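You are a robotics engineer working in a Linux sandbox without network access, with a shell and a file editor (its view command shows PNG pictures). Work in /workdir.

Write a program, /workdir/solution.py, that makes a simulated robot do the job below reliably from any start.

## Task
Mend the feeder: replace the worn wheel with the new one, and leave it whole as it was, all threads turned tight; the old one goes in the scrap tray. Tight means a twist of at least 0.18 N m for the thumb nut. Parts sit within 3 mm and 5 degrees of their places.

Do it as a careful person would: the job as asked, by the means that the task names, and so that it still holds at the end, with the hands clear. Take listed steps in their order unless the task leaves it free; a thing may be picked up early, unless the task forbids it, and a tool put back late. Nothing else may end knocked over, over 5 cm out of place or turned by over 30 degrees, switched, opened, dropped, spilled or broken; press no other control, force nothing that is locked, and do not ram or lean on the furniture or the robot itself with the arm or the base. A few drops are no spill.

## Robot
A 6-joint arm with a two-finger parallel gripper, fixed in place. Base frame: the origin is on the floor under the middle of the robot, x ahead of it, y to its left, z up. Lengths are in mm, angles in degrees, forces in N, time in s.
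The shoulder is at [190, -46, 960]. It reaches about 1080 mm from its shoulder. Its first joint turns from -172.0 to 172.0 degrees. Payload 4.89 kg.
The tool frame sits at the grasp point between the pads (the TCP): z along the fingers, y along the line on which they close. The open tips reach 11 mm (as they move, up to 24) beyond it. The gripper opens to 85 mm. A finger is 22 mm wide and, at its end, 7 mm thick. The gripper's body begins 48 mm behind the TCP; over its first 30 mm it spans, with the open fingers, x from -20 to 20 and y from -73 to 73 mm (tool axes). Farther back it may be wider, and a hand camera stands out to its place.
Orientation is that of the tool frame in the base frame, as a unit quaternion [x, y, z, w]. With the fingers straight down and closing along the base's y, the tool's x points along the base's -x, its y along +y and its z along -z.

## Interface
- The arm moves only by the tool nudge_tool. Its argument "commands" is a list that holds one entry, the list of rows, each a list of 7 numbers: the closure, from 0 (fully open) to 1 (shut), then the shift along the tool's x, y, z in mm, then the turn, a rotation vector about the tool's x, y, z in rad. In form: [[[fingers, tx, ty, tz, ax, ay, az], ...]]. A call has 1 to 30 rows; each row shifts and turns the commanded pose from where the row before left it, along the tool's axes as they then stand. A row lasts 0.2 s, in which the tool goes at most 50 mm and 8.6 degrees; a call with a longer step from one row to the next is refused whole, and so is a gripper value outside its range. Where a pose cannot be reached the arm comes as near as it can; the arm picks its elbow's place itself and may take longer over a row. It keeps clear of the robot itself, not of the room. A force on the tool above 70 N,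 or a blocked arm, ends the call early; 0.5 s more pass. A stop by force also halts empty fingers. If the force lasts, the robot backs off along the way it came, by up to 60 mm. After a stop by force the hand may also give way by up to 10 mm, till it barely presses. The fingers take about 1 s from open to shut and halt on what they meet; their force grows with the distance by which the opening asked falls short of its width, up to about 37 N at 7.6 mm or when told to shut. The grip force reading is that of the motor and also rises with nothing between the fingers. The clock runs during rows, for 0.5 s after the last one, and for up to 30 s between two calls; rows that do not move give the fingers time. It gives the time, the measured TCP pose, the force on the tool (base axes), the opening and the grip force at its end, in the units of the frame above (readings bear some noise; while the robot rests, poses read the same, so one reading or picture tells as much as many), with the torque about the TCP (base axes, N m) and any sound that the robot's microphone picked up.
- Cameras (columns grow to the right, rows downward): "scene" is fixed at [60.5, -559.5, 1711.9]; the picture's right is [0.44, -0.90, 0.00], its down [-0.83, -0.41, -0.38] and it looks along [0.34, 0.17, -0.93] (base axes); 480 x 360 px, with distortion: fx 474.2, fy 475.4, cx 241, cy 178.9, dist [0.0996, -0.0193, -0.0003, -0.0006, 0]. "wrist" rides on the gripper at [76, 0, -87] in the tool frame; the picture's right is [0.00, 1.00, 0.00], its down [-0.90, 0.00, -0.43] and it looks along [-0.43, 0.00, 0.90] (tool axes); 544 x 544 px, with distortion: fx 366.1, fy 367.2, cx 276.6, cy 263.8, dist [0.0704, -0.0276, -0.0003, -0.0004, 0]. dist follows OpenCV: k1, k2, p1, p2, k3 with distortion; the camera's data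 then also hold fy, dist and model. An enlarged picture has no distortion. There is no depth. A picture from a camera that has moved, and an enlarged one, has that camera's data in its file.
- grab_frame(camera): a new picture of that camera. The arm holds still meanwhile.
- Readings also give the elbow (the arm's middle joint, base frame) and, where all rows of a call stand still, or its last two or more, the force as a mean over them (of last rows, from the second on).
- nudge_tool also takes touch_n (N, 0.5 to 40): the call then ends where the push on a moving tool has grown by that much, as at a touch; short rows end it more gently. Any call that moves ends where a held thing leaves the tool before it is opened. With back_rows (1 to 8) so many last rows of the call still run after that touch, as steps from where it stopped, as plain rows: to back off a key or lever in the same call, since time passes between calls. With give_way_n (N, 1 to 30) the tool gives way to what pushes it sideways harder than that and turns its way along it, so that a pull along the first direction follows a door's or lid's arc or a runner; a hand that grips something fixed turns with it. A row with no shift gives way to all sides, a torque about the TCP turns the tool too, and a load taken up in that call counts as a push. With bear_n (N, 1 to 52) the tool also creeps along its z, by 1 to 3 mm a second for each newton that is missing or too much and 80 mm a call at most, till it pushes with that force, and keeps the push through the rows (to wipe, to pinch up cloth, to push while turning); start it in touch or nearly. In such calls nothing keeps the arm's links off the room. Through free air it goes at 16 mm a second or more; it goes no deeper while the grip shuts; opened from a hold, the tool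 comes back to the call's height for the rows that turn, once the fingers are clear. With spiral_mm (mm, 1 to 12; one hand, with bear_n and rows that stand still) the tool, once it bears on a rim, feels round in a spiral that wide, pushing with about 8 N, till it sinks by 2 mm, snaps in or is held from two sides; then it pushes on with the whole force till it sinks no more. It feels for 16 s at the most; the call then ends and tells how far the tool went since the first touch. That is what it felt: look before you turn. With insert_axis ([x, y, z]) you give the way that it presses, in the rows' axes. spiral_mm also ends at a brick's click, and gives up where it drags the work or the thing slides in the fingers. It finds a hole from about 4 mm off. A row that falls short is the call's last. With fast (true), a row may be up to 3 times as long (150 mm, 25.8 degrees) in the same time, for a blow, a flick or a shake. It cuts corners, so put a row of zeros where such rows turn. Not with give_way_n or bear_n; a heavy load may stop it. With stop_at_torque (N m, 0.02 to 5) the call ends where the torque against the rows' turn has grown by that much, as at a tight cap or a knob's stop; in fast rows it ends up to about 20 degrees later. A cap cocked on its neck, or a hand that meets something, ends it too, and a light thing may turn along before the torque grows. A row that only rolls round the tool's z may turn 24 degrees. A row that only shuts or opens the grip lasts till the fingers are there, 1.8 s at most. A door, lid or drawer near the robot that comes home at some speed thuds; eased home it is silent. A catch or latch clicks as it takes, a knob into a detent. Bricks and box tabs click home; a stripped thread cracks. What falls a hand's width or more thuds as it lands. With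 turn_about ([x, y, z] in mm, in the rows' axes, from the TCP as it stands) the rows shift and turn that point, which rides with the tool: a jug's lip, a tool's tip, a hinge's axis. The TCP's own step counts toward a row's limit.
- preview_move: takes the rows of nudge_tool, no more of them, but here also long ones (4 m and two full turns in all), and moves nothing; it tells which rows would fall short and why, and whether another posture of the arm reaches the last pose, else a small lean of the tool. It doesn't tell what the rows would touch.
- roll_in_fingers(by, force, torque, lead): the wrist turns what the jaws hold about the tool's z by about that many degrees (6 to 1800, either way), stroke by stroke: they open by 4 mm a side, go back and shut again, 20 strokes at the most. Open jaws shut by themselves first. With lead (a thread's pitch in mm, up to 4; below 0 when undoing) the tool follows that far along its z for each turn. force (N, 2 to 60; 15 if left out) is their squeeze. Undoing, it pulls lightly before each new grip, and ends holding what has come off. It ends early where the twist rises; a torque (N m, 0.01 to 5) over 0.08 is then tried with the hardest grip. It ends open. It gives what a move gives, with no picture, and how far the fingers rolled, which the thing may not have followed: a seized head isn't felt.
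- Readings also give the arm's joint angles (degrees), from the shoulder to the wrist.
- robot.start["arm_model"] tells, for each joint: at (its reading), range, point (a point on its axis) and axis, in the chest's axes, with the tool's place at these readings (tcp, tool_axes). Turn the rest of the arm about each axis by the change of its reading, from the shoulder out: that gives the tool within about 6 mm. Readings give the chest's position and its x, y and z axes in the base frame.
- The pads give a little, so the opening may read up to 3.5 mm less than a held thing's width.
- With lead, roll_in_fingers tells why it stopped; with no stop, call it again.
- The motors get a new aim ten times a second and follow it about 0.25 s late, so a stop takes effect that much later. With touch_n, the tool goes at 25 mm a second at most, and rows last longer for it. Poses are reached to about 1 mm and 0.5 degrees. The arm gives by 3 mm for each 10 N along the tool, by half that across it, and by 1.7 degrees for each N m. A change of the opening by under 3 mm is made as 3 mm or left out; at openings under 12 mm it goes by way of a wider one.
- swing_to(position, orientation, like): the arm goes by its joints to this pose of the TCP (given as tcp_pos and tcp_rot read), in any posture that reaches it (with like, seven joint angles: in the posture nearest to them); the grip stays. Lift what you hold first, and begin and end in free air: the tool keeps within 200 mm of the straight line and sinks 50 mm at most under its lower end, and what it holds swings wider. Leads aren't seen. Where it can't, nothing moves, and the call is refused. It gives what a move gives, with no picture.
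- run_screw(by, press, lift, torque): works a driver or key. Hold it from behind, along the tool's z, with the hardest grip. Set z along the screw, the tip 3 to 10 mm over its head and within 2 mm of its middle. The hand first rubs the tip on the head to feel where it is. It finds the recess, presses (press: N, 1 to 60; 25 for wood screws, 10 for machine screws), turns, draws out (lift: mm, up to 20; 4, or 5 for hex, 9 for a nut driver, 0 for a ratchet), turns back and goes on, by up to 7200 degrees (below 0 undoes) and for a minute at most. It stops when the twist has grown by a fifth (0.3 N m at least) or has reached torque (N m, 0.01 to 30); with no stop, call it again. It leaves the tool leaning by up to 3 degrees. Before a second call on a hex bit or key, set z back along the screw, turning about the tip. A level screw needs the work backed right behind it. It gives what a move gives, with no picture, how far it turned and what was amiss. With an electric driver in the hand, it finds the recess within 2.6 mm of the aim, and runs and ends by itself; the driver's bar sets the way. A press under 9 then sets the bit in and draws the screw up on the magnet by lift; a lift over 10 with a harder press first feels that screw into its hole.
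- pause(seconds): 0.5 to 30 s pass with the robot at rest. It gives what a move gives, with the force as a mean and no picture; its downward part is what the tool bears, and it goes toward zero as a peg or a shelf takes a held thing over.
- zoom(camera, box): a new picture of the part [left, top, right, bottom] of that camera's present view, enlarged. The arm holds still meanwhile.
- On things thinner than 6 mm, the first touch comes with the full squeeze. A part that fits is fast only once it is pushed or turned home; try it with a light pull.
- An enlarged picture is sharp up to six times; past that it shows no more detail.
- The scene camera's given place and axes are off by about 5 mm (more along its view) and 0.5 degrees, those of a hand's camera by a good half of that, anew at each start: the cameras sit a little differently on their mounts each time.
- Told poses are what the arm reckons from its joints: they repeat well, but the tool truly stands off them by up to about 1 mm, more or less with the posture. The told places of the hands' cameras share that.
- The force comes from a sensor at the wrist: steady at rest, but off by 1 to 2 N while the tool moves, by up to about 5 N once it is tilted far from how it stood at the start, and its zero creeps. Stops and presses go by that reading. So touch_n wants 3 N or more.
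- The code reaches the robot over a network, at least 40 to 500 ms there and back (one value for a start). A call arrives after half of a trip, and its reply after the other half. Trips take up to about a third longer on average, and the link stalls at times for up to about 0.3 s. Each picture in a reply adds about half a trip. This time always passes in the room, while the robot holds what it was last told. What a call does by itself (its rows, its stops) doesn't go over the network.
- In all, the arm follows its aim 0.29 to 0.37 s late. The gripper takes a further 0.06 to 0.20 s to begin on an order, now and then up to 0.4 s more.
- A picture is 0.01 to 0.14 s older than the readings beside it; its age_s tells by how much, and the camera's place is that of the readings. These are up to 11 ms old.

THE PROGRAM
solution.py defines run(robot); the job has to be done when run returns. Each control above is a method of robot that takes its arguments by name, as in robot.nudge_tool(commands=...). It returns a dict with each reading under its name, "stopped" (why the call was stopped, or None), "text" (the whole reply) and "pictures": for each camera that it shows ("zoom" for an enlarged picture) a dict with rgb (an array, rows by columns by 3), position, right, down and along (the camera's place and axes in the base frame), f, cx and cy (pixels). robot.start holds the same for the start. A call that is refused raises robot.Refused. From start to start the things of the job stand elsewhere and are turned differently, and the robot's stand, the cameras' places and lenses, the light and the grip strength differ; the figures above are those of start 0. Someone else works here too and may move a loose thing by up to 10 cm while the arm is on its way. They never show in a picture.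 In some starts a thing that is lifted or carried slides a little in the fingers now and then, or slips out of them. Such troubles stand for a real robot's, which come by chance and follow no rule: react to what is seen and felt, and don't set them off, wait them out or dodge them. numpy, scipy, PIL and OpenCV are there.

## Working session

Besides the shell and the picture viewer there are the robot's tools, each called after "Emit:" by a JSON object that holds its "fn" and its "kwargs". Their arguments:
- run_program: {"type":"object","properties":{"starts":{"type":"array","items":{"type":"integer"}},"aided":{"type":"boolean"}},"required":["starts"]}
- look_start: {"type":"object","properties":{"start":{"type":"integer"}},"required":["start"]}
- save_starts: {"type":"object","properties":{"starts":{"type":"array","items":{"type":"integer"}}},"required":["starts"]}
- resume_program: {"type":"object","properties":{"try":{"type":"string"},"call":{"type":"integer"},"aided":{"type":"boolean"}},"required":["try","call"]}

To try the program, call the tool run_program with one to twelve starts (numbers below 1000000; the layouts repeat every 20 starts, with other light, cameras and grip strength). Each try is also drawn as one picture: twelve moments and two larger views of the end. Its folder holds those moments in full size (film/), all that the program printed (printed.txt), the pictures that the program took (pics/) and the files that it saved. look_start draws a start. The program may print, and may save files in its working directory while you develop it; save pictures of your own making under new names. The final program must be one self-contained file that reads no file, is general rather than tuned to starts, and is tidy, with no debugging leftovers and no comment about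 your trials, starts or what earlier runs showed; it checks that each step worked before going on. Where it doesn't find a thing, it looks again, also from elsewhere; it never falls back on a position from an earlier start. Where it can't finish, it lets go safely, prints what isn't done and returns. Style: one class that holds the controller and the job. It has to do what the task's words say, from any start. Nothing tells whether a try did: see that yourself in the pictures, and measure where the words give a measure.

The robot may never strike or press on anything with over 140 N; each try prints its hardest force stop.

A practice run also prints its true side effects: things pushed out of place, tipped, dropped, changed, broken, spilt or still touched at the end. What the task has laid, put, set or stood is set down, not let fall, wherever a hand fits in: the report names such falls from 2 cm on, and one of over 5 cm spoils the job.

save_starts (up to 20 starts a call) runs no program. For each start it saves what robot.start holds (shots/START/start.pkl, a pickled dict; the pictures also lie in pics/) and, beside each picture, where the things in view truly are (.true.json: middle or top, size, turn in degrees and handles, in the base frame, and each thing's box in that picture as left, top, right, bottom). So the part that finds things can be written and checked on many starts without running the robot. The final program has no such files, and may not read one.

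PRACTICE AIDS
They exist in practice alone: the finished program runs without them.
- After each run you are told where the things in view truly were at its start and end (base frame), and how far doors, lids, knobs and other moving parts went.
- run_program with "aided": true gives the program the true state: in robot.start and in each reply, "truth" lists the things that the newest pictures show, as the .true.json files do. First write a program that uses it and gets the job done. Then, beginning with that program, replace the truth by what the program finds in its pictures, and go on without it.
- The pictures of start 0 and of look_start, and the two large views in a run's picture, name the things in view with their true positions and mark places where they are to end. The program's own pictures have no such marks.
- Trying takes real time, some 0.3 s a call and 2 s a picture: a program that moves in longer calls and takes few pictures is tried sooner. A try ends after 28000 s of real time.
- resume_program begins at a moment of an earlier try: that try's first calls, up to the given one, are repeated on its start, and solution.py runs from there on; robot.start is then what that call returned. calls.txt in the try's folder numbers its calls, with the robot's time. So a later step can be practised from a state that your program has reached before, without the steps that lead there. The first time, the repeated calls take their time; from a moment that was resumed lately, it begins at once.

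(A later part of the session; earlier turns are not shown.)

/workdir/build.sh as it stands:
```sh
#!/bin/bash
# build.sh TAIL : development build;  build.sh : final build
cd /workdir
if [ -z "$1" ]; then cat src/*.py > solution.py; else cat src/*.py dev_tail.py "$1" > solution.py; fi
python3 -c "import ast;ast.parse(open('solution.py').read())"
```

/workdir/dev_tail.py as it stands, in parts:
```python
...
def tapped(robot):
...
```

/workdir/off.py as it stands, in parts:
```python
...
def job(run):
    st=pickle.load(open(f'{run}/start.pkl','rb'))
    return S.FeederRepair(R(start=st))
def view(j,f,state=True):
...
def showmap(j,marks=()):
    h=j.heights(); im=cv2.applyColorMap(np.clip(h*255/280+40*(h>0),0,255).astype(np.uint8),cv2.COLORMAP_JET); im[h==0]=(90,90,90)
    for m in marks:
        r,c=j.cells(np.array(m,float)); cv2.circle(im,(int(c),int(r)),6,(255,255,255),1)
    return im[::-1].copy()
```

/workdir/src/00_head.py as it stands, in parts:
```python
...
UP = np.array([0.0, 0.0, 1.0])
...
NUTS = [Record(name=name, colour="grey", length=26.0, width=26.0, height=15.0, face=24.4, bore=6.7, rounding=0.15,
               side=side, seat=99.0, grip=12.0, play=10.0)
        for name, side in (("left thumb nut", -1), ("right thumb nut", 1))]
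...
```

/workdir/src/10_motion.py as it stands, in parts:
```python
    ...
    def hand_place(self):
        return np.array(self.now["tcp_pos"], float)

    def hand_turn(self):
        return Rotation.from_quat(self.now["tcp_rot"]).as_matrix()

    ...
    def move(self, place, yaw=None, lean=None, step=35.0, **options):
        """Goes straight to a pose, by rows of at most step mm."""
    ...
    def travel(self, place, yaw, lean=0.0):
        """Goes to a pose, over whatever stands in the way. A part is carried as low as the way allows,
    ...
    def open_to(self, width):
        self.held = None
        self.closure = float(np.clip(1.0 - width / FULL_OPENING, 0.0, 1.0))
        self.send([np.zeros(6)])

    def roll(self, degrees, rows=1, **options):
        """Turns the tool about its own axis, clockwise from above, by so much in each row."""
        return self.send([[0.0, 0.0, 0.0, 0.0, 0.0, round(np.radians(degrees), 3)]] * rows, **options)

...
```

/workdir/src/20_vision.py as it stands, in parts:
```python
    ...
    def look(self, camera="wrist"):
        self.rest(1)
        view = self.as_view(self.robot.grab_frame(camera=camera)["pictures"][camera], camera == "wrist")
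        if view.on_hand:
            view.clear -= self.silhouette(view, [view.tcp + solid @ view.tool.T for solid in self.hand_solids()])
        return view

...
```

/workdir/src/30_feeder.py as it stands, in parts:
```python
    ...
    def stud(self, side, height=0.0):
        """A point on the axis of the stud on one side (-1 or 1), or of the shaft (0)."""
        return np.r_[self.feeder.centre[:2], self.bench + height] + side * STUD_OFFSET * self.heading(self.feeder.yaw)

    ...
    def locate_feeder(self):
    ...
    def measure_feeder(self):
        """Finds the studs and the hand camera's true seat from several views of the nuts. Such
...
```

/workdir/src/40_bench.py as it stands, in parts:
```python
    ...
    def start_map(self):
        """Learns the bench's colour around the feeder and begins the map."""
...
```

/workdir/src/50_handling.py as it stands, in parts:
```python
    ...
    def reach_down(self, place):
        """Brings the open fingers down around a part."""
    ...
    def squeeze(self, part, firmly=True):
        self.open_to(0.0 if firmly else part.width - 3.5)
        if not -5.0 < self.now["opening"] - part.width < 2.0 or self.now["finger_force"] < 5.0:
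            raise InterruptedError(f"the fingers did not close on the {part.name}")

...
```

```bash
cd /workdir; cat > d_nut.py <<'EOF'
def run(robot):
    tap,j=tapped(robot)
    j.locate_feeder(); j.measure_feeder(); j.open_to(85); j.start_map()
    def yaw(nut):
        j.look(); c=j.stud(nut.side)
        t=min([t for t in tap.truth if t['name']=='thumb nut'],key=lambda t:np.linalg.norm(np.array(t['centre'][:2])-c[:2]))
        return t['yaw']
    def steps(d,n):
        out=[]; a=j.now['joint angles'][6]
        for _ in range(n):
            j.roll(d); out.append('%.1f:%.2f'%(j.now['joint angles'][6]-a,j.now['moment'][2]))
        print('  ',' '.join(out),'o',j.now['opening'],j.now['finger_force'])
    def grip(nut,y):
        j.open_to(36); p=j.stud(nut.side,nut.seat+nut.height+nut.grip)
        j.travel(p+20*UP,y) if np.linalg.norm(p-j.hand_place())>8 else j.move(p,y)
        j.reach_down(p); j.squeeze(nut); print('grip',y,j.now['opening'],j.now['moment'][2],'yaw',yaw(nut))
    nut=NUTS[0]; f=j.feeder.facing
    grip(nut,f)
    steps(-0.5,10); steps(-2.5,14); print('yaw',yaw(nut))
    steps(2.5,14); print('yaw',yaw(nut)); steps(0.7,12); print('yaw',yaw(nut)); steps(2.0,6); print('yaw',yaw(nut))
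    grip(nut,f); steps(-0.5,10); steps(-2.5,14); print('yaw',yaw(nut))
    nut=NUTS[1]; print('RIGHT')
    grip(nut,f); j.roll(-20,5); j.open_to(36); print('yaw',yaw(nut)); j.roll(20,5)
    r=j.now=robot.roll_in_fingers(by=400,force=20,torque=0.3,lead=1.0); print(r['stopped'],r['fingers rolled'],r['strokes']); j.aim=j.hand_turn(); j.closure=1-r['opening']/85
    print('yaw',yaw(nut))
    grip(nut,f); steps(-0.5,10); steps(-2.5,14); print('yaw',yaw(nut))
EOF
./build.sh d_nut.py
```

```text
(no output)
```

Emit:
{"fn": "run_program", "kwargs": {"starts": [4,2,15], "aided": true}}

```text
start 4: the program ran to its end; ended at 241 s after 200 calls; force stops 0; side effects: feeder nut is still touched; picture: runs/017_start4/film.png
truly, at the start (base frame, mm): new wheel middle [594.0, 436.0, 748.0], turned -38.0 degrees; feeder cover middle [630.0, 355.0, 835.0], turned 0.0 degrees; thumb nut middle [588.0, 355.0, 846.0], turned 0.0 degrees; thumb nut middle [672.0, 355.0, 846.0], turned 0.0 degrees; worn wheel middle [630.0, 355.0, 809.0], turned 0.0 degrees; scrap tray top [460.0, 310.0, 744.0], turned 134.0 degrees; scrap tray middle [460.0, 310.0, 752.0], turned 134.0 degrees; yellow plug middle [173.0, 233.0, 747.0], turned -90.0 degrees
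truly, at the end (base frame, mm): new wheel middle [594.0, 436.0, 748.0], turned -38.0 degrees; feeder cover middle [630.0, 355.0, 835.0], turned 0.0 degrees; thumb nut middle [588.0, 355.0, 847.0], turned 22.0 degrees; thumb nut middle [672.0, 355.0, 847.0], turned 21.0 degrees; worn wheel middle [630.0, 355.0, 809.0], turned 0.0 degrees; scrap tray top [460.0, 310.0, 744.0], turned 134.0 degrees; scrap tray middle [460.0, 310.0, 752.0], turned 134.0 degrees; feeder leaflet middle [665.0, 641.0, 873.0], turned 18.0 degrees
grip 89.86661621065183 26.0 -0.02 yaw 0.0
   -0.3:-0.10 -0.9:-0.14 -1.5:-0.14 -1.9:-0.06 -2.5:-0.10 -3.1:-0.11 -3.6:-0.11 -4.3:-0.10 -4.7:-0.08 -5.2:-0.03 o 26.0 43.7
   -2.5:-0.02 -5.2:-0.01 -7.7:-0.03 -10.3:-0.03 -12.9:-0.03 -15.1:-0.04 -17.8:-0.04 -20.5:-0.03 -22.8:-0.03 -25.5:-0.04 -27.7:-0.03 -30.4:-0.03 -33.1:-0.04 -35.4:-0.03 o 26.0 44.0
yaw 40.0
   2.5:0.01 5.0:0.04 7.5:0.02 10.0:0.02 12.4:0.04 15.0:0.03 17.5:0.03 20.0:0.03 22.6:0.03 25.2:0.04 27.6:0.03 30.2:0.04 32.6:0.05 35.0:0.08 o 26.0 43.9
yaw 5.0
   0.5:0.10 1.5:0.09 1.9:0.06 2.8:0.11 3.3:0.04 4.1:0.14 4.5:0.13 5.5:0.15 5.9:0.15 6.8:0.16 7.5:0.09 8.2:0.18 o 26.0 43.6
yaw -2.0
   1.4:0.17 3.7:0.28 5.4:0.27 7.8:0.21 9.6:0.18 11.7:0.17 o 25.6 44.0
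yaw -7.0
grip 89.86661621065183 25.6 -0.04 yaw -7.0
   -0.1:0.03 -0.4:-0.19 -0.9:-0.16 -1.4:-0.15 -1.9:-0.14 -2.5:-0.16 -3.0:-0.16 -3.5:-0.14 -4.1:-0.15 -4.7:-0.14 o 25.6 43.6
   -2.7:-0.02 -5.0:-0.11 -7.4:-0.23 -10.0:-0.15 -12.5:-0.12 -15.0:-0.10 -17.8:-0.06 -20.3:-0.05 -23.0:-0.03 -25.4:-0.04 -28.0:-0.04 -30.6:-0.04 -33.1:-0.04 -35.3:-0.04 o 24.8 44.0
yaw 22.0
RIGHT
grip 89.86661621065183 26.0 0.0 yaw 0.0
yaw 100.0
the twist at the wrist rose to the torque asked for 107.0 3
yaw -16.0
grip 89.86661621065183 24.8 -0.04 yaw -16.0
   -0.3:-0.14 -0.7:-0.19 -1.1:-0.20 -1.9:-0.21 -2.2:-0.16 -2.8:-0.29 -3.2:-0.18 -3.8:-0.29 -4.3:-0.27 -4.8:-0.35 o 24.8 43.2
   -2.4:-0.32 -5.1:-0.33 -7.6:-0.24 -10.2:-0.22 -12.6:-0.16 -15.3:-0.11 -17.8:-0.08 -20.4:-0.08 -22.9:-0.06 -25.6:-0.05 -28.2:-0.06 -30.7:-0.05 -33.3:-0.04 -35.8:-0.04 o 24.8 44.6
yaw 21.0

start 2: the program ran to its end; ended at 216 s after 199 calls; force stops 0; side effects: feeder nut is still touched; picture: runs/017_start2/film.png
truly, at the start (base frame, mm): new wheel middle [529.0, -624.0, 748.0], turned 140.0 degrees; spacer bush middle [405.0, -580.0, 824.0], turned -90.0 degrees; feeder cover middle [405.0, -580.0, 835.0], turned -90.0 degrees; thumb nut middle [405.0, -538.0, 846.0], turned -90.0 degrees; thumb nut middle [405.0, -622.0, 846.0], turned -90.0 degrees; worn wheel middle [405.0, -580.0, 809.0], turned -90.0 degrees; scrap tray top [407.0, -372.0, 744.0], turned -120.0 degrees
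truly, at the end (base frame, mm): new wheel middle [529.0, -624.0, 748.0], turned 140.0 degrees; feeder cover middle [405.0, -580.0, 835.0], turned -90.0 degrees; thumb nut middle [405.0, -538.0, 847.0], turned -66.0 degrees; thumb nut middle [405.0, -622.0, 847.0], turned -68.0 degrees; worn wheel middle [405.0, -580.0, 809.0], turned -90.0 degrees; scrap tray top [407.0, -372.0, 744.0], turned -120.0 degrees; scrap tray middle [407.0, -372.0, 752.0], turned -120.0 degrees; feeder leaflet middle [669.0, -499.0, 873.0], turned -88.0 degrees
grip 0.39346577412235595 26.0 0.01 yaw -90.0
   -0.4:-0.12 -0.8:-0.11 -1.4:-0.14 -1.7:-0.12 -2.3:-0.12 -2.8:-0.07 -3.2:-0.05 -3.8:-0.02 -4.6:-0.09 -5.0:-0.03 o 26.0 30.9
   -2.7:-0.01 -5.1:-0.03 -7.7:-0.02 -10.4:-0.02 -12.7:-0.02 -15.3:-0.02 -18.0:-0.02 -20.2:-0.02 -22.9:-0.02 -25.5:-0.02 -27.7:-0.03 -30.3:-0.03 -32.9:-0.03 -35.7:-0.02 o 26.0 31.1
yaw -51.0
   2.6:0.03 5.3:0.03 7.5:0.02 10.1:0.04 12.7:0.04 15.4:0.03 17.6:0.04 20.3:0.04 22.8:0.04 25.2:0.04 27.7:0.04 30.3:0.06 32.7:0.07 35.1:0.11 o 26.0 31.2
yaw -86.0
   0.8:0.12 1.4:0.13 2.3:0.06 2.6:0.16 3.6:0.13 4.1:0.18 4.9:0.18 5.7:0.20 6.1:0.15 6.9:0.18 7.7:0.15 8.4:0.18 o 26.0 30.4
yaw -93.0
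   1.7:0.23 3.6:0.20 5.7:0.18 7.7:0.16 9.7:0.15 11.8:0.13 o 25.5 30.9
yaw -95.0
grip 0.39346577412235595 26.0 0.01 yaw -95.0
   -0.3:-0.17 -0.6:-0.12 -1.1:-0.18 -1.5:-0.18 -2.4:-0.11 -2.8:-0.12 -3.2:-0.11 -3.6:-0.14 -4.6:-0.09 -4.9:-0.10 o 25.5 30.9
   -2.7:-0.07 -5.3:-0.02 -7.4:-0.16 -9.9:-0.12 -12.5:-0.10 -15.1:-0.07 -17.7:-0.05 -20.3:-0.01 -22.7:-0.03 -25.4:-0.01 -27.6:-0.02 -30.2:-0.02 -32.8:-0.01 -35.5:-0.03 o 24.9 31.1
yaw -66.0
RIGHT
grip 0.39346577412235595 26.0 0.02 yaw -90.0
yaw 10.0
the twist at the wrist rose to the torque asked for 110.0 3
yaw -101.0
grip 0.39346577412235595 25.2 0.09 yaw -101.0
   0.0:0.15 -0.4:-0.04 -1.1:-0.06 -1.6:0.01 -2.1:0.00 -2.6:0.00 -3.0:-0.02 -3.6:-0.11 -4.0:-0.11 -4.4:-0.15 o 24.9 31.4
   -2.4:-0.25 -5.1:-0.27 -7.6:-0.21 -10.2:-0.15 -12.6:-0.11 -15.2:-0.09 -17.9:-0.06 -20.3:-0.02 -22.9:-0.04 -25.6:-0.03 -27.9:-0.02 -30.5:-0.01 -33.2:-0.01 -35.6:-0.01 o 24.9 31.1
yaw -68.0

start 15: the program ran to its end; ended at 303 s after 201 calls; force stops 0; side effects: feeder nut is still touched; picture: runs/017_start15/film.png
truly, at the start (base frame, mm): new wheel middle [312.0, -587.0, 748.0], turned -49.0 degrees; spacer bush middle [455.0, -580.0, 824.0], turned -90.0 degrees; feeder cover middle [455.0, -580.0, 835.0], turned -90.0 degrees; thumb nut middle [455.0, -538.0, 846.0], turned -90.0 degrees; thumb nut middle [455.0, -622.0, 846.0], turned -90.0 degrees; worn wheel middle [455.0, -580.0, 809.0], turned -90.0 degrees; scrap tray top [526.0, -366.0, 744.0], turned -87.0 degrees; yellow plug middle [333.0, -123.0, 747.0], turned -180.0 degrees; blue plug middle [395.0, -54.0, 746.0], turned -180.0 degrees; scrap tray middle [526.0, -366.0, 752.0], turned -87.0 degrees
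truly, at the end (base frame, mm): new wheel middle [312.0, -587.0, 748.0], turned -49.0 degrees; spacer bush middle [455.0, -580.0, 824.0], turned -90.0 degrees; feeder cover middle [455.0, -580.0, 835.0], turned -90.0 degrees; thumb nut middle [455.0, -538.0, 847.0], turned -67.0 degrees; thumb nut middle [455.0, -622.0, 847.0], turned -70.0 degrees; worn wheel middle [455.0, -580.0, 809.0], turned -90.0 degrees; scrap tray top [526.0, -366.0, 744.0], turned -87.0 degrees; scrap tray middle [526.0, -366.0, 752.0], turned -87.0 degrees; feeder leaflet middle [788.0, -566.0, 873.0], turned -78.0 degrees
grip -0.3184168063150523 26.0 0.04 yaw -90.0
   -0.4:-0.05 -0.8:-0.10 -1.3:-0.07 -1.9:-0.09 -2.4:-0.08 -2.9:-0.08 -3.4:-0.09 -4.1:-0.05 -4.5:-0.03 -5.0:-0.01 o 26.0 31.8
   -2.6:-0.07 -5.4:-0.04 -7.7:-0.04 -10.2:-0.03 -12.9:-0.02 -15.5:-0.01 -18.0:-0.01 -20.2:-0.02 -22.9:-0.02 -25.6:-0.03 -27.8:-0.01 -30.3:-0.02 -32.9:-0.01 -35.4:-0.02 o 26.0 32.0
yaw -51.0
   2.1:0.04 4.7:0.02 7.2:0.04 9.8:0.02 12.3:0.03 15.0:0.03 17.4:0.03 20.1:0.02 22.3:0.03 24.8:0.04 27.3:0.04 29.9:0.06 32.4:0.06 34.8:0.09 o 26.0 31.6
yaw -86.0
   0.5:0.11 1.4:0.12 1.9:0.10 2.8:0.14 3.2:0.15 4.2:0.17 4.6:0.12 5.4:0.17 5.8:0.18 6.8:0.21 7.4:0.17 8.3:0.21 o 26.0 31.8
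yaw -92.0
   1.7:0.24 3.6:0.18 5.6:0.19 7.5:0.15 9.7:0.13 11.9:0.09 o 25.5 31.6
yaw -94.0
grip -0.3184168063150523 26.0 -0.03 yaw -94.0
   -0.3:-0.14 -0.7:-0.10 -1.2:-0.18 -1.7:-0.16 -2.1:-0.19 -2.6:-0.19 -3.2:-0.17 -3.6:-0.13 -4.1:-0.14 -4.7:-0.10 o 25.5 31.2
   -2.4:-0.10 -5.1:-0.07 -8.0:0.00 -10.3:-0.16 -12.9:-0.13 -15.6:-0.08 -18.2:-0.03 -20.3:-0.03 -22.9:-0.03 -25.5:-0.03 -28.1:-0.03 -30.6:-0.01 -33.2:-0.04 -35.7:-0.02 o 24.9 31.7
yaw -67.0
RIGHT
grip -0.3184168063150523 26.0 0.04 yaw -90.0
yaw 10.0
the twist at the wrist rose to the torque asked for 106.0 3
yaw -103.0
grip -0.3184168063150523 25.2 0.09 yaw -103.0
   -0.1:0.05 -0.6:0.00 -1.2:0.00 -1.6:-0.07 -2.2:-0.11 -2.6:-0.11 -3.0:-0.14 -3.5:-0.17 -4.3:-0.18 -4.6:-0.15 o 24.9 31.9
   -2.2:-0.34 -4.9:-0.30 -7.3:-0.21 -9.8:-0.21 -12.4:-0.18 -15.2:-0.15 -17.9:-0.09 -20.4:-0.09 -23.0:-0.05 -25.3:-0.04 -27.8:-0.04 -30.6:-0.03 -33.2:-0.03 -35.4:-0.02 o 24.9 31.6
yaw -70.0
```

```bash
cd /workdir; grep -n '#' runs/016_start8/log.txt | cut -c1-190 | tail -75
```

```text
102:   # note_hold 'left thumb nut', [ 0.92,  0.  , 11.1 ], -0.0
105:   # check_hold 'left thumb nut', 0.62, [ 0.74,  0.16, 11.59], 0.22
181:   # note_hold 'right thumb nut', [-0.08, -0.  , 10.5 ], 0.05
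184:   # check_hold 'right thumb nut', 0.92, [ 0.5 ,  0.17, 11.2 ], 0.05
205:   # note_hold 'cover', [ 0.29,  0.  , 16.6 ], -0.09
208:   # check_hold 'cover', 0.33, [ 0.33,  0.04, 16.83], 0.24
223:   # note_hold 'spacer bush', [-0.26,  0.  , 14.1 ], 0.11
226:   # check_hold 'spacer bush', 0.51, [-0.6 ,  0.13, 14.29], -0.23
248:   # note_hold 'worn wheel', [ 0.17, -0.  , 14.2 ], 0.15
251:   # check_hold 'worn wheel', 0.24, [ 0.04,  0.16, 14.08], 0.14
264:   # sightings 'worn wheel', [[ 482.32, -583.42,  759.4 ], [ 438.19, -544.47,  759.4 ], [ 621.94, -712.81,  755.4 ], [ 639.07, -822.47,  755.4 ]]
268:   # inspect 'worn wheel', [ 482.32, -583.42,  759.4 ], [ 0.27, -0.28,  0.  ], 'up', 0.0
271:   # sightings 'new wheel', [[ 502.63, -860.65,  755.4 ]]
275:   # inspect 'new wheel', [ 502.63, -860.65,  755.4 ], [ 0.42, -0.16,  0.08], 'up', 0.0
276:   # best_stance 'new wheel', [ 500.  , -857.75,  768.79], -45, 18.0, 0.0
281:   # inspect 'new wheel', [ 503.05, -860.82,  755.48], [ 0.07, -0.17, -0.03], 'up', 0.0
284:   # note_hold 'new wheel', [-0.24,  0.  , 13.69], 17.98
287:   # check_hold 'new wheel', 0.19, [-0.3 ,  0.13, 13.59], 17.92
298:   # draw_back 
301:   # sightings 'new wheel', [[ 465.29, -790.47,  755.4 ]]
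305:   # inspect 'new wheel', [ 465.29, -790.47,  755.4 ], [-0.15,  0.04,  0.03], 'up', 0.0
306:   # best_stance 'new wheel', [ 465.14, -790.44,  769.43], -15, 0.0, 0.0
311:   # inspect 'new wheel', [ 465.14, -790.44,  755.43], [-0.26, -0.33,  0.17], 'up', 0.0
318:   # note_hold 'new wheel', [ 0.08, -0.  , 13.8 ], -0.19
321:   # check_hold 'new wheel', 0.34, [ 0.02,  0.11, 14.03], -0.45
325:   # check_hold 'new wheel', 0.06, [ 0.05,  0.11, 14.01], -0.41
336:   # on_its_seat 'new wheel', True
339:   # sightings 'spacer bush', [[ 314.51, -680.32,  752.4 ]]
343:   # inspect 'spacer bush', [ 314.51, -680.32,  752.4 ], [ 0.3 , -0.14,  0.01], 'up', 0.0
344:   # best_stance 'spacer bush', [ 314.81, -680.46,  766.23], 0, 0.0, 0.0
349:   # inspect 'spacer bush', [ 314.81, -680.46,  752.41], [-0.46, -0.16,  0.51], 'up', 0.0
354:   # note_hold 'spacer bush', [ 0.03, -0.  , 13.48], 0.09
357:   # check_hold 'spacer bush', 0.48, [-0.03,  0.13, 13.93], 0.14
361:   # check_hold 'spacer bush', 0.98, [-0.01,  0.14, 13.03], 0.41
364:   # check_hold 'spacer bush', 0.02, [-0.02,  0.13, 13.04], 0.42
370:   # on_its_seat 'spacer bush', True
373:   # sightings 'cover', [[ 394.72, -450.06,  747.4 ], [ 394.72, -450.06,  747.4 ]]
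377:   # inspect 'cover', [ 394.72, -450.06,  747.4 ], [ 0.39, -0.32, -0.01], 'up', 0.0
378:   # best_stance 'cover', [ 395.11, -450.38,  763.69], -90, 0.0, 0.0
383:   # inspect 'cover', [ 395.11, -450.38,  747.39], None
386:   # draw_back 
389:   # sightings 'cover', [[ 460.67, -398.  ,  747.4 ], [ 460.67, -398.  ,  747.4 ]]
393:   # inspect 'cover', [ 460.67, -398.  ,  747.4 ], [0.31, 0.33, 0.09], 'up', 0.0
394:   # best_stance 'cover', [ 460.98, -397.68,  763.79], -89, 0.0, 0.0
399:   # inspect 'cover', [ 460.98, -397.68,  747.49], [-0.4 , -0.29, -0.03], 'up', 0.0
409:   # note_hold 'cover', [-0.6 ,  0.  , 16.74], 0.0
412:   # check_hold 'cover', 0.18, [-0.77,  0.01, 16.7 ], -0.02
416:   # draw_back 
419:   # sightings 'cover', [[ 591.84, -596.05,  747.4 ], [ 591.84, -596.05,  747.4 ]]
423:   # inspect 'cover', [ 591.84, -596.05,  747.4 ], [-0.01,  0.18, -0.25], 'up', 0.0
424:   # best_stance 'cover', [ 591.83, -595.87,  763.45], -80, 0.0, 63.6
429:   # inspect 'cover', [ 591.83, -595.87,  747.15], [-0.14, -0.69, -0.04], 'up', 0.0
436:   # draw_back 
439:   # sightings 'cover', [[ 591.72, -595.75,  747.4 ], [ 591.72, -595.75,  747.4 ]]
443:   # inspect 'cover', [ 591.72, -595.75,  747.4 ], [ 0.44, -0.31, -0.24], 'up', 0.0
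444:   # best_stance 'cover', [ 591.46, -592.01,  769.27], -80, 26.0, 40.0
449:   # inspect 'cover', [ 592.16, -596.06,  747.16], [-0.37, -0.09,  0.2 ], 'up', 0.2
459:   # note_hold 'cover', [ 5.73, -0.  , 21.6 ], 25.93
462:   # check_hold 'cover', 0.24, [ 5.85,  0.03, 21.77], 26.06
474:   # draw_back 
477:   # sightings 'cover', [[ 404.9 , -861.11,  747.4 ], [ 404.9 , -861.11,  747.4 ]]
481:   # inspect 'cover', [ 404.9 , -861.11,  747.4 ], [ 0.06,  0.29, -0.6 ], 'up', 0.0
482:   # best_stance 'cover', [ 403.39, -858.08,  764.76], -60, 10.0, 0.0
487:   # inspect 'cover', [ 404.97, -860.83,  746.8 ], [-0.17, -0.33,  0.48], 'up', 0.0
495:   # note_hold 'cover', [ 0.42, -0.  , 18.43], 9.98
498:   # check_hold 'cover', 0.14, [ 0.51,  0.08, 18.47], 10.03
509:   # draw_back 
512:   # sightings 'cover', [[ 404.66, -860.39,  747.4 ], [ 404.66, -860.39,  747.4 ]]
516:   # inspect 'cover', [ 404.66, -860.39,  747.4 ], [ 0.35, -0.29, -0.38], 'up', 0.0
517:   # best_stance 'cover', [ 403.45, -857.92,  764.98], -60, 10.0, 0.0
522:   # inspect 'cover', [ 405.01, -860.68,  747.02], [-0.37, -0.39,  0.  ], 'up', 0.0
530:   # note_hold 'cover', [ 0.09, -0.  , 18.14], 9.88
533:   # check_hold 'cover', 0.45, [ 0.35,  0.1 , 17.82], 10.0
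544:   # draw_back 
547:   # draw_back 
```

```bash
cd /workdir; sed -n '400,474p' runs/016_start8/log.txt | cut -c1-200 | sed 's/<refit//; s/nudg //' | grep -v centre_on; R=runs/016_start8; ls $R/v4[3-9]*.jpg | tr '\n' ' '; cat > t15.py <<'EOF'
from off import *
r=sys.argv[1]; ims=[]
for n in sys.argv[2:]:
    j=job(r); v=view(j,f'{r}/v{int(n):03d}.pkl'); ims.append(cv2.resize(v.rgb[...,::-1].astype(np.uint8),(481,481))); ims.append(showmap(j,[c.centre for c in j.last_seen.values()]))
    print(n,v.tag,[(t['name'],t['centre'],t['tilt']) for t in v.truth or []])
cv2.imwrite('m2.png',np.vstack([np.hstack(ims[0::2]),np.hstack(ims[1::2])]))
EOF
```

```text
421 t627.6 grasp<pick_up p[461.2, -397.8, 794.0] j7=30.4 F[-0.6, 0.1, 0.6] Mz0.0 o51.1/0   
426 t633.8 reach_down<grasp<pick_up p[460.8, -398.5, 764.4] j7=30.2 F[-0.7, 0.3, 0.5] Mz0.01 o51.1/0 {'touch_n': 5.0}  
427 t634.7 reach_down<grasp<pick_up p[461.1, -398.4, 763.1] j7=30.2 F[-0.9, 0.3, 0.5] Mz-0.01 o51.1/0 {'touch_n': 5.0}  
428 t635.7 reach_down<grasp<pick_up p[459.9, -397.3, 764.1] j7=30.3 F[-0.4, 0.5, 0.4] Mz0.01 o51.1/0 {'touch_n': 5.0}  
429 t637.6 open_to<squeeze<grasp<pick_up p[459.9, -397.4, 764.2] j7=30.3 F[-0.2, 0.5, 0.3] Mz0.0 o40.0/32   
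   # note_hold 'cover', [-0.6 ,  0.  , 16.74], 0.0
430 t639.0 move_to_height<pick_up p[460.5, -397.7, 786.1] j7=30.3 F[-0.4, 0.1, -0.3] Mz-0.01 o40.0/32   
432 t639.9 zoom look_closely<check_hold<pick_up p[460.5, -397.7, 786.0] j7=30.3 F[-0.3, 0.6, -0.3] Mz-0.01 o40.0/32   
   # check_hold 'cover', 0.18, [-0.77,  0.01, 16.7 ], -0.02
433 t644.8 travel<put_on p[414.2, -628.5, 883.4] j7=18.6 F[-0.2, 0.5, 0.1] Mz-0.01 o5.9/1  stopped in row 19: the held thing left the tool; the command 
434 t646.4 open_to<draw_back p[414.3, -628.8, 883.3] j7=18.6 F[-0.4, 0.2, 0.3] Mz0.0 o28.1/0   
435 t647.6 move_to_height<draw_back p[414.0, -628.4, 904.6] j7=18.6 F[-0.3, 0.6, 0.1] Mz-0.01 o28.1/0   
   # draw_back 
436 t649.4 travel<overlook<all_sightings<find p[414.6, -628.7, 929.0] j7=-10.7 F[-0.6, -0.3, 0.4] Mz-0.04 o28.1/0   
438 t650.3 grab look<overlook<all_sightings<find p[414.4, -628.7, 929.0] j7=-10.6 F[-0.7, -0.2, 0.6] Mz-0.03 o28.1/0   
   # sightings 'cover', [[ 591.84, -596.05,  747.4 ], [ 591.84, -596.05,  747.4 ]]
439 t653.1 travel<overlook<find<pick_up p[592.5, -595.9, 929.4] j7=-9.6 F[-0.4, 0.3, 0.4] Mz-0.01 o28.1/0   
441 t654.0 grab look<overlook<find<pick_up p[591.8, -596.1, 929.2] j7=-9.6 F[-0.4, 0.1, 0.3] Mz-0.02 o28.1/0   
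443 t655.3 zoom look_closely<inspect<find<pick_up p[591.8, -596.1, 929.2] j7=-9.6 F[-0.5, 0.0, 0.1] Mz-0.02 o28.1/0   
   # inspect 'cover', [ 591.84, -596.05,  747.4 ], [-0.01,  0.18, -0.25], 'up', 0.0
   # best_stance 'cover', [ 591.83, -595.87,  763.45], -80, 0.0, 63.6
444 t658.1 open_to<grasp<pick_up p[591.8, -596.1, 929.2] j7=-9.6 F[-0.7, 0.3, -0.1] Mz-0.01 o50.8/0   
445 t659.9 travel<grasp<pick_up p[591.7, -596.0, 904.4] j7=22.4 F[-0.8, 0.2, 0.0] Mz-0.02 o50.8/0   
446 t661.4 travel<grasp<pick_up p[591.7, -595.3, 793.7] j7=22.3 F[-0.1, -0.3, 0.5] Mz0.0 o50.8/0   
448 t662.5 zoom look_closely<inspect<grasp<pick_up p[591.4, -595.7, 793.9] j7=22.2 F[-0.7, -0.1, 0.5] Mz0.0 o50.8/0   
   # inspect 'cover', [ 591.83, -595.87,  747.15], [-0.14, -0.69, -0.04], 'up', 0.0
449 t665.1 grasp<pick_up p[591.4, -595.7, 793.9] j7=22.2 F[-0.3, -0.4, 0.6] Mz0.0 o50.8/0   
452 t669.5 reach_down<grasp<pick_up p[591.1, -597.6, 768.2] j7=22.1 F[-0.5, 0.0, 0.1] Mz-0.01 o50.8/0 {'touch_n': 5.0} stopped in row 8: the force on the tool changed by as much a 
453 t670.6 open_to<draw_back p[591.9, -596.8, 768.5] j7=22.2 F[-1.0, -0.3, 0.9] Mz-0.01 o56.0/0   
454 t673.8 move_to_height<draw_back p[591.5, -595.9, 904.2] j7=22.2 F[-0.7, 0.0, 0.2] Mz-0.02 o56.0/0   
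   # draw_back 
455 t675.6 travel<overlook<all_sightings<find p[591.3, -595.5, 929.5] j7=-9.8 F[-0.4, 0.5, 0.1] Mz-0.03 o56.0/0   
457 t676.5 grab look<overlook<all_sightings<find p[591.4, -595.4, 929.8] j7=-9.8 F[-0.5, 0.2, -0.2] Mz-0.02 o56.0/0   
   # sightings 'cover', [[ 591.72, -595.75,  747.4 ], [ 591.72, -595.75,  747.4 ]]
458 t679.1 travel<overlook<find<pick_up p[592.3, -596.3, 928.7] j7=-9.7 F[-0.3, 0.3, 0.5] Mz-0.01 o56.0/0   
460 t680.1 grab look<overlook<find<pick_up p[592.2, -596.3, 928.8] j7=-9.7 F[-0.6, 0.1, 0.3] Mz-0.01 o56.0/0   
462 t681.3 zoom look_closely<inspect<find<pick_up p[592.2, -596.3, 928.8] j7=-9.7 F[-0.8, 0.5, 0.2] Mz-0.01 o56.0/0   
   # inspect 'cover', [ 591.72, -595.75,  747.4 ], [ 0.44, -0.31, -0.24], 'up', 0.0
   # best_stance 'cover', [ 591.46, -592.01,  769.27], -80, 26.0, 40.0
463 t683.9 open_to<grasp<pick_up p[592.2, -596.3, 928.8] j7=-9.7 F[-0.7, 0.2, 0.0] Mz-0.01 o50.8/0   
464 t685.9 travel<grasp<pick_up p[591.0, -592.1, 904.6] j7=23.6 F[-2.3, -1.6, 0.4] Mz0.13 o50.8/0   
465 t687.4 travel<grasp<pick_up p[591.8, -591.7, 799.0] j7=23.5 F[-2.2, -1.5, 0.3] Mz0.12 o50.8/0   
467 t688.3 zoom look_closely<inspect<grasp<pick_up p[591.7, -591.7, 799.3] j7=23.5 F[-2.5, -1.3, 0.6] Mz0.14 o50.8/0   
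   # inspect 'cover', [ 592.16, -596.06,  747.16], [-0.37, -0.09,  0.2 ], 'up', 0.2
468 t690.9 grasp<pick_up p[591.7, -591.7, 799.2] j7=23.5 F[-2.1, -1.2, 0.6] Mz0.12 o50.8/0   
473 t697.1 reach_down<grasp<pick_up p[590.7, -592.6, 769.2] j7=23.4 F[-2.6, -1.3, 0.1] Mz0.16 o50.8/0 {'touch_n': 5.0}  
474 t698.0 reach_down<grasp<pick_up p[591.3, -591.6, 769.2] j7=23.5 F[-2.2, -1.3, 0.2] Mz0.13 o50.8/0 {'touch_n': 5.0}  
475 t699.0 reach_down<grasp<pick_up p[591.3, -591.7, 769.3] j7=23.5 F[-2.3, -1.2, 0.4] Mz0.12 o50.8/0 {'touch_n': 5.0}  
476 t700.5 open_to<squeeze<grasp<pick_up p[591.2, -591.9, 769.3] j7=23.5 F[-2.2, -1.5, 0.2] Mz0.13 o40.0/33   
   # note_hold 'cover', [ 5.73, -0.  , 21.6 ], 25.93
477 t701.9 move_to_height<pick_up p[591.0, -592.0, 791.9] j7=23.5 F[-2.4, -1.5, -0.5] Mz0.13 o40.0/33   
479 t702.9 zoom look_closely<check_hold<pick_up p[591.0, -592.0, 791.9] j7=23.5 F[-2.3, -1.6, -0.7] Mz0.13 o40.0/33   
   # check_hold 'cover', 0.24, [ 5.85,  0.03, 21.77], 26.06
480 t704.5 move_to_height<travel<park<put_on p[591.4, -591.8, 802.3] j7=23.4 F[-2.1, -1.3, -0.5] Mz0.1 o40.0/32   
481 t710.5 travel<park<put_on p[402.2, -857.0, 793.8] j7=-16.5 F[-2.9, -1.7, -1.0] Mz0.16 o40.0/33   
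483 t711.4 grab look<park<put_on p[402.5, -857.0, 793.8] j7=-17.0 F[-2.5, -1.6, -1.0] Mz0.12 o40.0/33   
484 t715.8 move_to_height<set_down<park<put_on p[402.6, -857.5, 769.9] j7=-17.0 F[-2.7, -1.6, 0.4] Mz0.18 o40.0/33 {'touch_n': 4.0} stopped in row 17: the force on the tool changed by as much  
485 t717.1 open_to<set_down<park<put_on p[402.6, -857.5, 770.0] j7=-17.0 F[-2.8, -1.8, 0.1] Mz0.18 o51.1/0   
486 t718.9 move_to_height<set_down<park<put_on p[402.3, -857.4, 794.1] j7=-16.9 F[-2.4, -2.1, -0.5] Mz0.12 o51.1/0   
487 t720.4 move_to_height<travel<overlook<park p[402.2, -857.3, 905.1] j7=-16.9 F[-2.6, -1.8, -0.5] Mz0.12 o51.1/0   
488 t722.1 travel<overlook<park<put_on p[386.2, -813.1, 928.9] j7=-9.1 F[-0.9, -0.8, 0.1] Mz-0.03 o51.1/0   
490 t723.1 grab look<overlook<park<put_on p[386.1, -813.3, 928.9] j7=-9.1 F[-1.0, -0.8, 0.3] Mz-0.03 o51.1/0   
491 t724.5 open_to<draw_back p[386.1, -813.3, 929.0] j7=-9.1 F[-0.6, -0.8, 0.3] Mz-0.03 o56.0/0   
492 t725.5 move_to_height<draw_back p[386.1, -813.3, 929.0] j7=-9.1 F[-0.8, -0.8, 0.4] Mz-0.02 o56.0/0   
   # draw_back 
runs/016_start8/v432.jpg runs/016_start8/v438.jpg runs/016_start8/v441.jpg runs/016_start8/v443.jpg runs/016_start8/v448.jpg runs/016_start8/v457.jpg runs/016_start8/v460.jpg runs/016_start8/v462.jpg runs/016_start8/v467.jpg runs/016_start8/v479.jpg runs/016_start8/v483.jpg runs/016_start8/v490.jpg runs/016_start8/v495.jpg runs/016_start8/v498.jpg 
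```

```bash
cd /workdir; python3 t15.py runs/016_start8 438 448 490
```

```text
Traceback (most recent call last):
  File "/workdir/t15.py", line 5, in <module>
    print(n,v.tag,[(t['name'],t['centre'],t['tilt']) for t in v.truth or []])
                              ~^^^^^^^^^^
KeyError: 'centre'
```

View /workdir/m2.png

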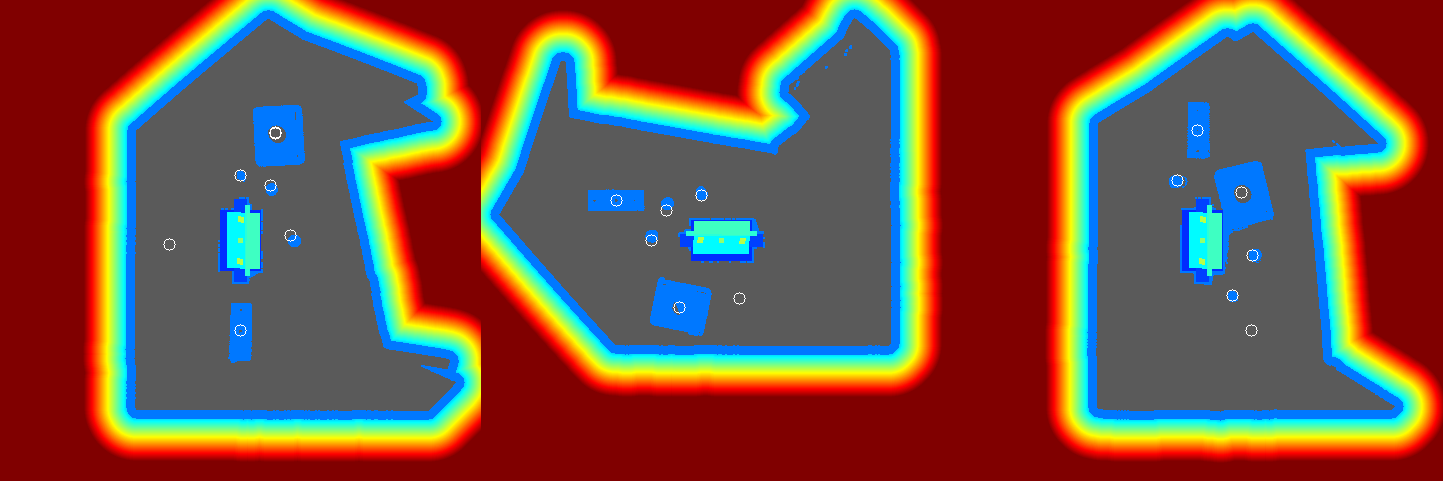

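```bash
cd /workdir; sed -i "s/(t\['name'\],t\['centre'\],t\['tilt'\])/(t['name'],t.get('centre'),t.get('tilt'))/" t15.py; python3 t15.py runs/016_start8 438 448 490
```

```text
438 look<overlook<all_sightings<find [('new wheel', [405.0, -680.0, 809.0], 0), ('spacer bush', [405.0, -680.0, 824.0], 0), ('feeder cover', [592.0, -596.0, 744.0], 0), ('thumb nut', [375.0, -550.0, 747.0], 0), ('thumb nut', [505.0, -711.0, 747.0], 0), ('worn wheel', [483.0, -583.0, 752.0], 0), ('scrap tray', None, None), ('scrap tray', [484.0, -583.0, 752.0], 0), ('feeder leaflet', [723.0, -699.0, 873.0], 0)]
448 look_closely<inspect<grasp<pick_up [('new wheel', [405.0, -680.0, 809.0], 0), ('feeder cover', [592.0, -596.0, 744.0], 0), ('thumb nut', [375.0, -550.0, 747.0], 0), ('thumb nut', [505.0, -711.0, 747.0], 0), ('worn wheel', [483.0, -583.0, 752.0], 0), ('scrap tray', None, None), ('scrap tray', [484.0, -583.0, 752.0], 0), ('feeder leaflet', [723.0, -699.0, 873.0], 0), ('insulating tape', [795.0, -320.0, 749.0], 0)]
490 look<overlook<park<put_on [('new wheel', [405.0, -680.0, 809.0], 0), ('feeder cover', [406.0, -861.0, 744.0], 0), ('thumb nut', [375.0, -550.0, 747.0], 0), ('thumb nut', [505.0, -711.0, 747.0], 0), ('scrap tray', None, None), ('scrap tray', [484.0, -583.0, 752.0], 0), ('feeder leaflet', [730.0, -700.0, 873.0], 0)]
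```

View /workdir/m2.png

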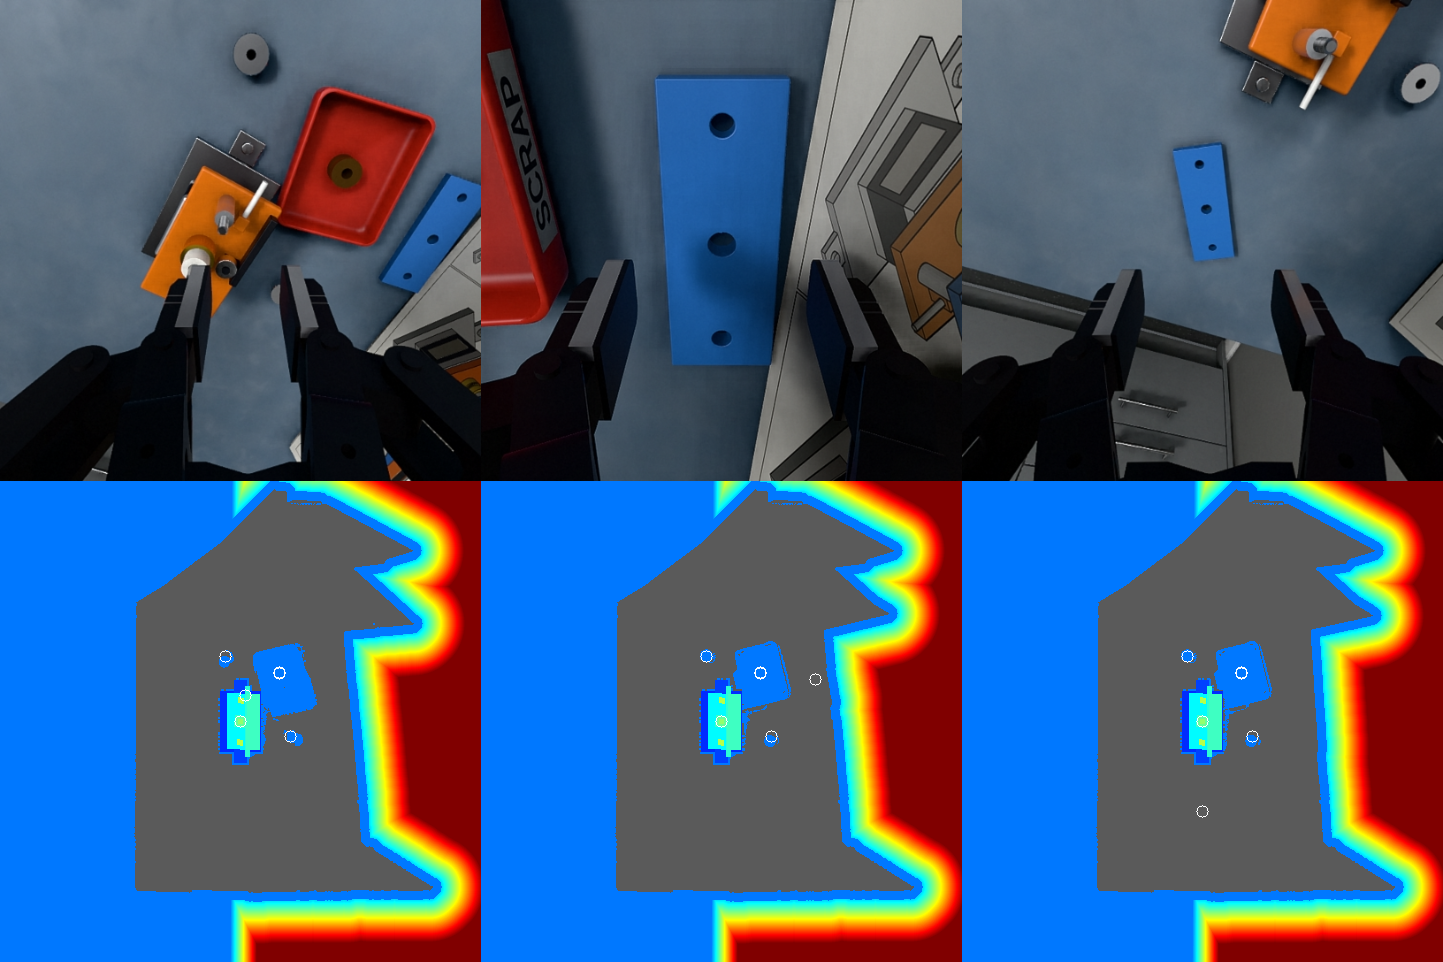

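```bash
cd /workdir; for s in 15 4 10; do echo == $s; grep -A14 "left the tool" runs/016_start$s/log.txt | cut -c1-150 | grep -v "draw_back\|overlook"; grep -B2 "left the tool" runs/016_start$s/log.txt | cut -c1-150 | head -2; done; grep '#' runs/016_start10/log.txt | grep "best_stance\|on_its"; grep -c spiral runs/016*/log.txt
```

```text
== 15
345 t625.8 nudg travel<put_on<refit p[394.8, -582.7, 814.7] j7=-71.2 F[0.2, 0.4, -0.6] Mz-0.01 o0.0/26  stopped in row 7: the held thing left the tool
   # sightings 'new wheel', [[ 360.54, -564.84,  756.4 ]]
355 t642.1 zoom look_closely<inspect<find<pick_up p[360.0, -565.2, 930.6] j7=-12.2 F[0.5, -0.2, 0.4] Mz-0.01 o28.0/0   
   # inspect 'new wheel', [ 360.54, -564.84,  756.4 ], [-0.12, -0.77, -0.02], 'up', 0.0
   # best_stance 'new wheel', [ 360.42, -565.6 ,  770.38], 0, 0.0, 0.0
356 t645.8 nudg open_to<grasp<pick_up<refit p[360.0, -565.2, 930.7] j7=-12.2 F[0.5, -0.4, 0.3] Mz-0.01 o34.7/0   
357 t648.8 nudg travel<grasp<pick_up<refit p[360.2, -565.5, 906.0] j7=-73.8 F[-0.7, -0.2, 0.4] Mz0.01 o34.7/0   
358 t650.7 nudg travel<grasp<pick_up<refit p[360.7, -565.5, 800.1] j7=-73.6 F[0.6, -0.2, 0.2] Mz0.01 o34.7/0   
344 t622.7 zoom look_closely<check_hold<pick_up<refit p[312.0, -587.5, 793.5] j7=-78.5 F[0.6, 0.3, -1.9] Mz0.0 o24.1/32   
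   # check_hold 'new wheel', 0.3, [-0.53,  0.06, 14.31], -0.31
== 4
238 t369.0 nudg travel<park<put_aside p[781.4, 355.7, 812.9] j7=16.9 F[-0.6, -0.1, 0.3] Mz-0.02 o1.3/1  stopped in row 13: the held thing left the too
   # sightings 'cover', [[764.28, 354.38, 748.  ], [764.2 , 353.94, 748.  ]]
248 t379.7 zoom look_closely<inspect<find<put_aside p[764.9, 354.5, 930.1] j7=-9.8 F[0.0, -0.2, 0.0] Mz-0.01 o28.0/0   
   # inspect 'cover', [764.28, 354.38, 748.  ], [ 0.8 , -0.12, -0.  ], 'up', 0.0
252 t384.4 nudg open_to<take_off<put_aside p[764.9, 354.4, 930.1] j7=-9.9 F[0.2, 0.1, -0.4] Mz-0.01 o28.0/0   
253 t387.4 nudg travel<take_off<put_aside p[630.2, 355.0, 905.0] j7=-69.4 F[-0.1, -0.2, 0.1] Mz-0.01 o28.0/0   
   # check_hold 'cover', 0.23, [-0.1 , -0.  , 16.44], -0.17
237 t365.3 grab look<take_off<put_aside p[629.8, 355.1, 882.9] j7=20.6 F[0.1, 0.0, -0.8] Mz-0.04 o40.0/43   
== 10
219 t358.0 nudg travel<park<put_aside p[545.6, -449.7, 790.8] j7=-146.6 F[-0.1, -0.4, -0.2] Mz0.02 o0.0/15  stopped in row 16: the held thing left the
   # sightings 'right thumb nut', [[ 544.97, -454.36,  754.3 ], [ 653.93, -527.02,  754.3 ]]
229 t375.6 zoom look_closely<inspect<find<put_aside p[545.0, -454.9, 929.3] j7=-11.5 F[0.4, 0.4, -0.4] Mz0.01 o28.0/0   
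   # inspect 'right thumb nut', [ 544.97, -454.36,  754.3 ], [ 0.54, -0.34,  0.03], 'up', 0.0
233 t380.7 nudg open_to<take_off<put_aside p[544.9, -454.9, 929.3] j7=-11.7 F[0.1, 0.3, -0.1] Mz0.03 o52.0/0   
234 t383.2 nudg travel<take_off<put_aside p[505.3, -579.1, 903.7] j7=26.6 F[0.4, 0.0, -0.2] Mz0.02 o52.0/0   
   # check_hold 'right thumb nut', 1.28, [-0.23,  0.06, 11.78], -0.07
218 t352.9 grab look<take_off<put_aside p[505.9, -621.8, 885.4] j7=-156.2 F[-0.3, -0.1, -1.0] Mz0.02 o26.0/40   
   # best_stance 'new wheel', [ 516.63, -850.25,  770.51], -45, 18.0, 0.0
   # best_stance 'new wheel', [ 435.24, -479.74,  769.31], 0, 0.0, 0.0
   # on_its_seat 'new wheel', True
   # best_stance 'spacer bush', [ 595.27, -579.74,  766.16], 0, 0.0, 0.0
   # on_its_seat 'spacer bush', True
   # best_stance 'cover', [ 505.73, -758.88,  763.25], -90, 0.0, 0.0
   # on_its_seat 'cover', True
   # best_stance 'left thumb nut', [ 476.21, -449.67,  766.32], -30, 0.0, 0.0
   # on_its_seat 'left thumb nut', True
   # best_stance 'right thumb nut', [ 545.22, -454.42,  765.65], 15, 0.0, 0.0
   # on_its_seat 'right thumb nut', True
runs/016_start1/log.txt:2
runs/016_start10/log.txt:0
runs/016_start15/log.txt:0
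runs/016_start2/log.txt:0
runs/016_start4/log.txt:1
runs/016_start8/log.txt:0
```

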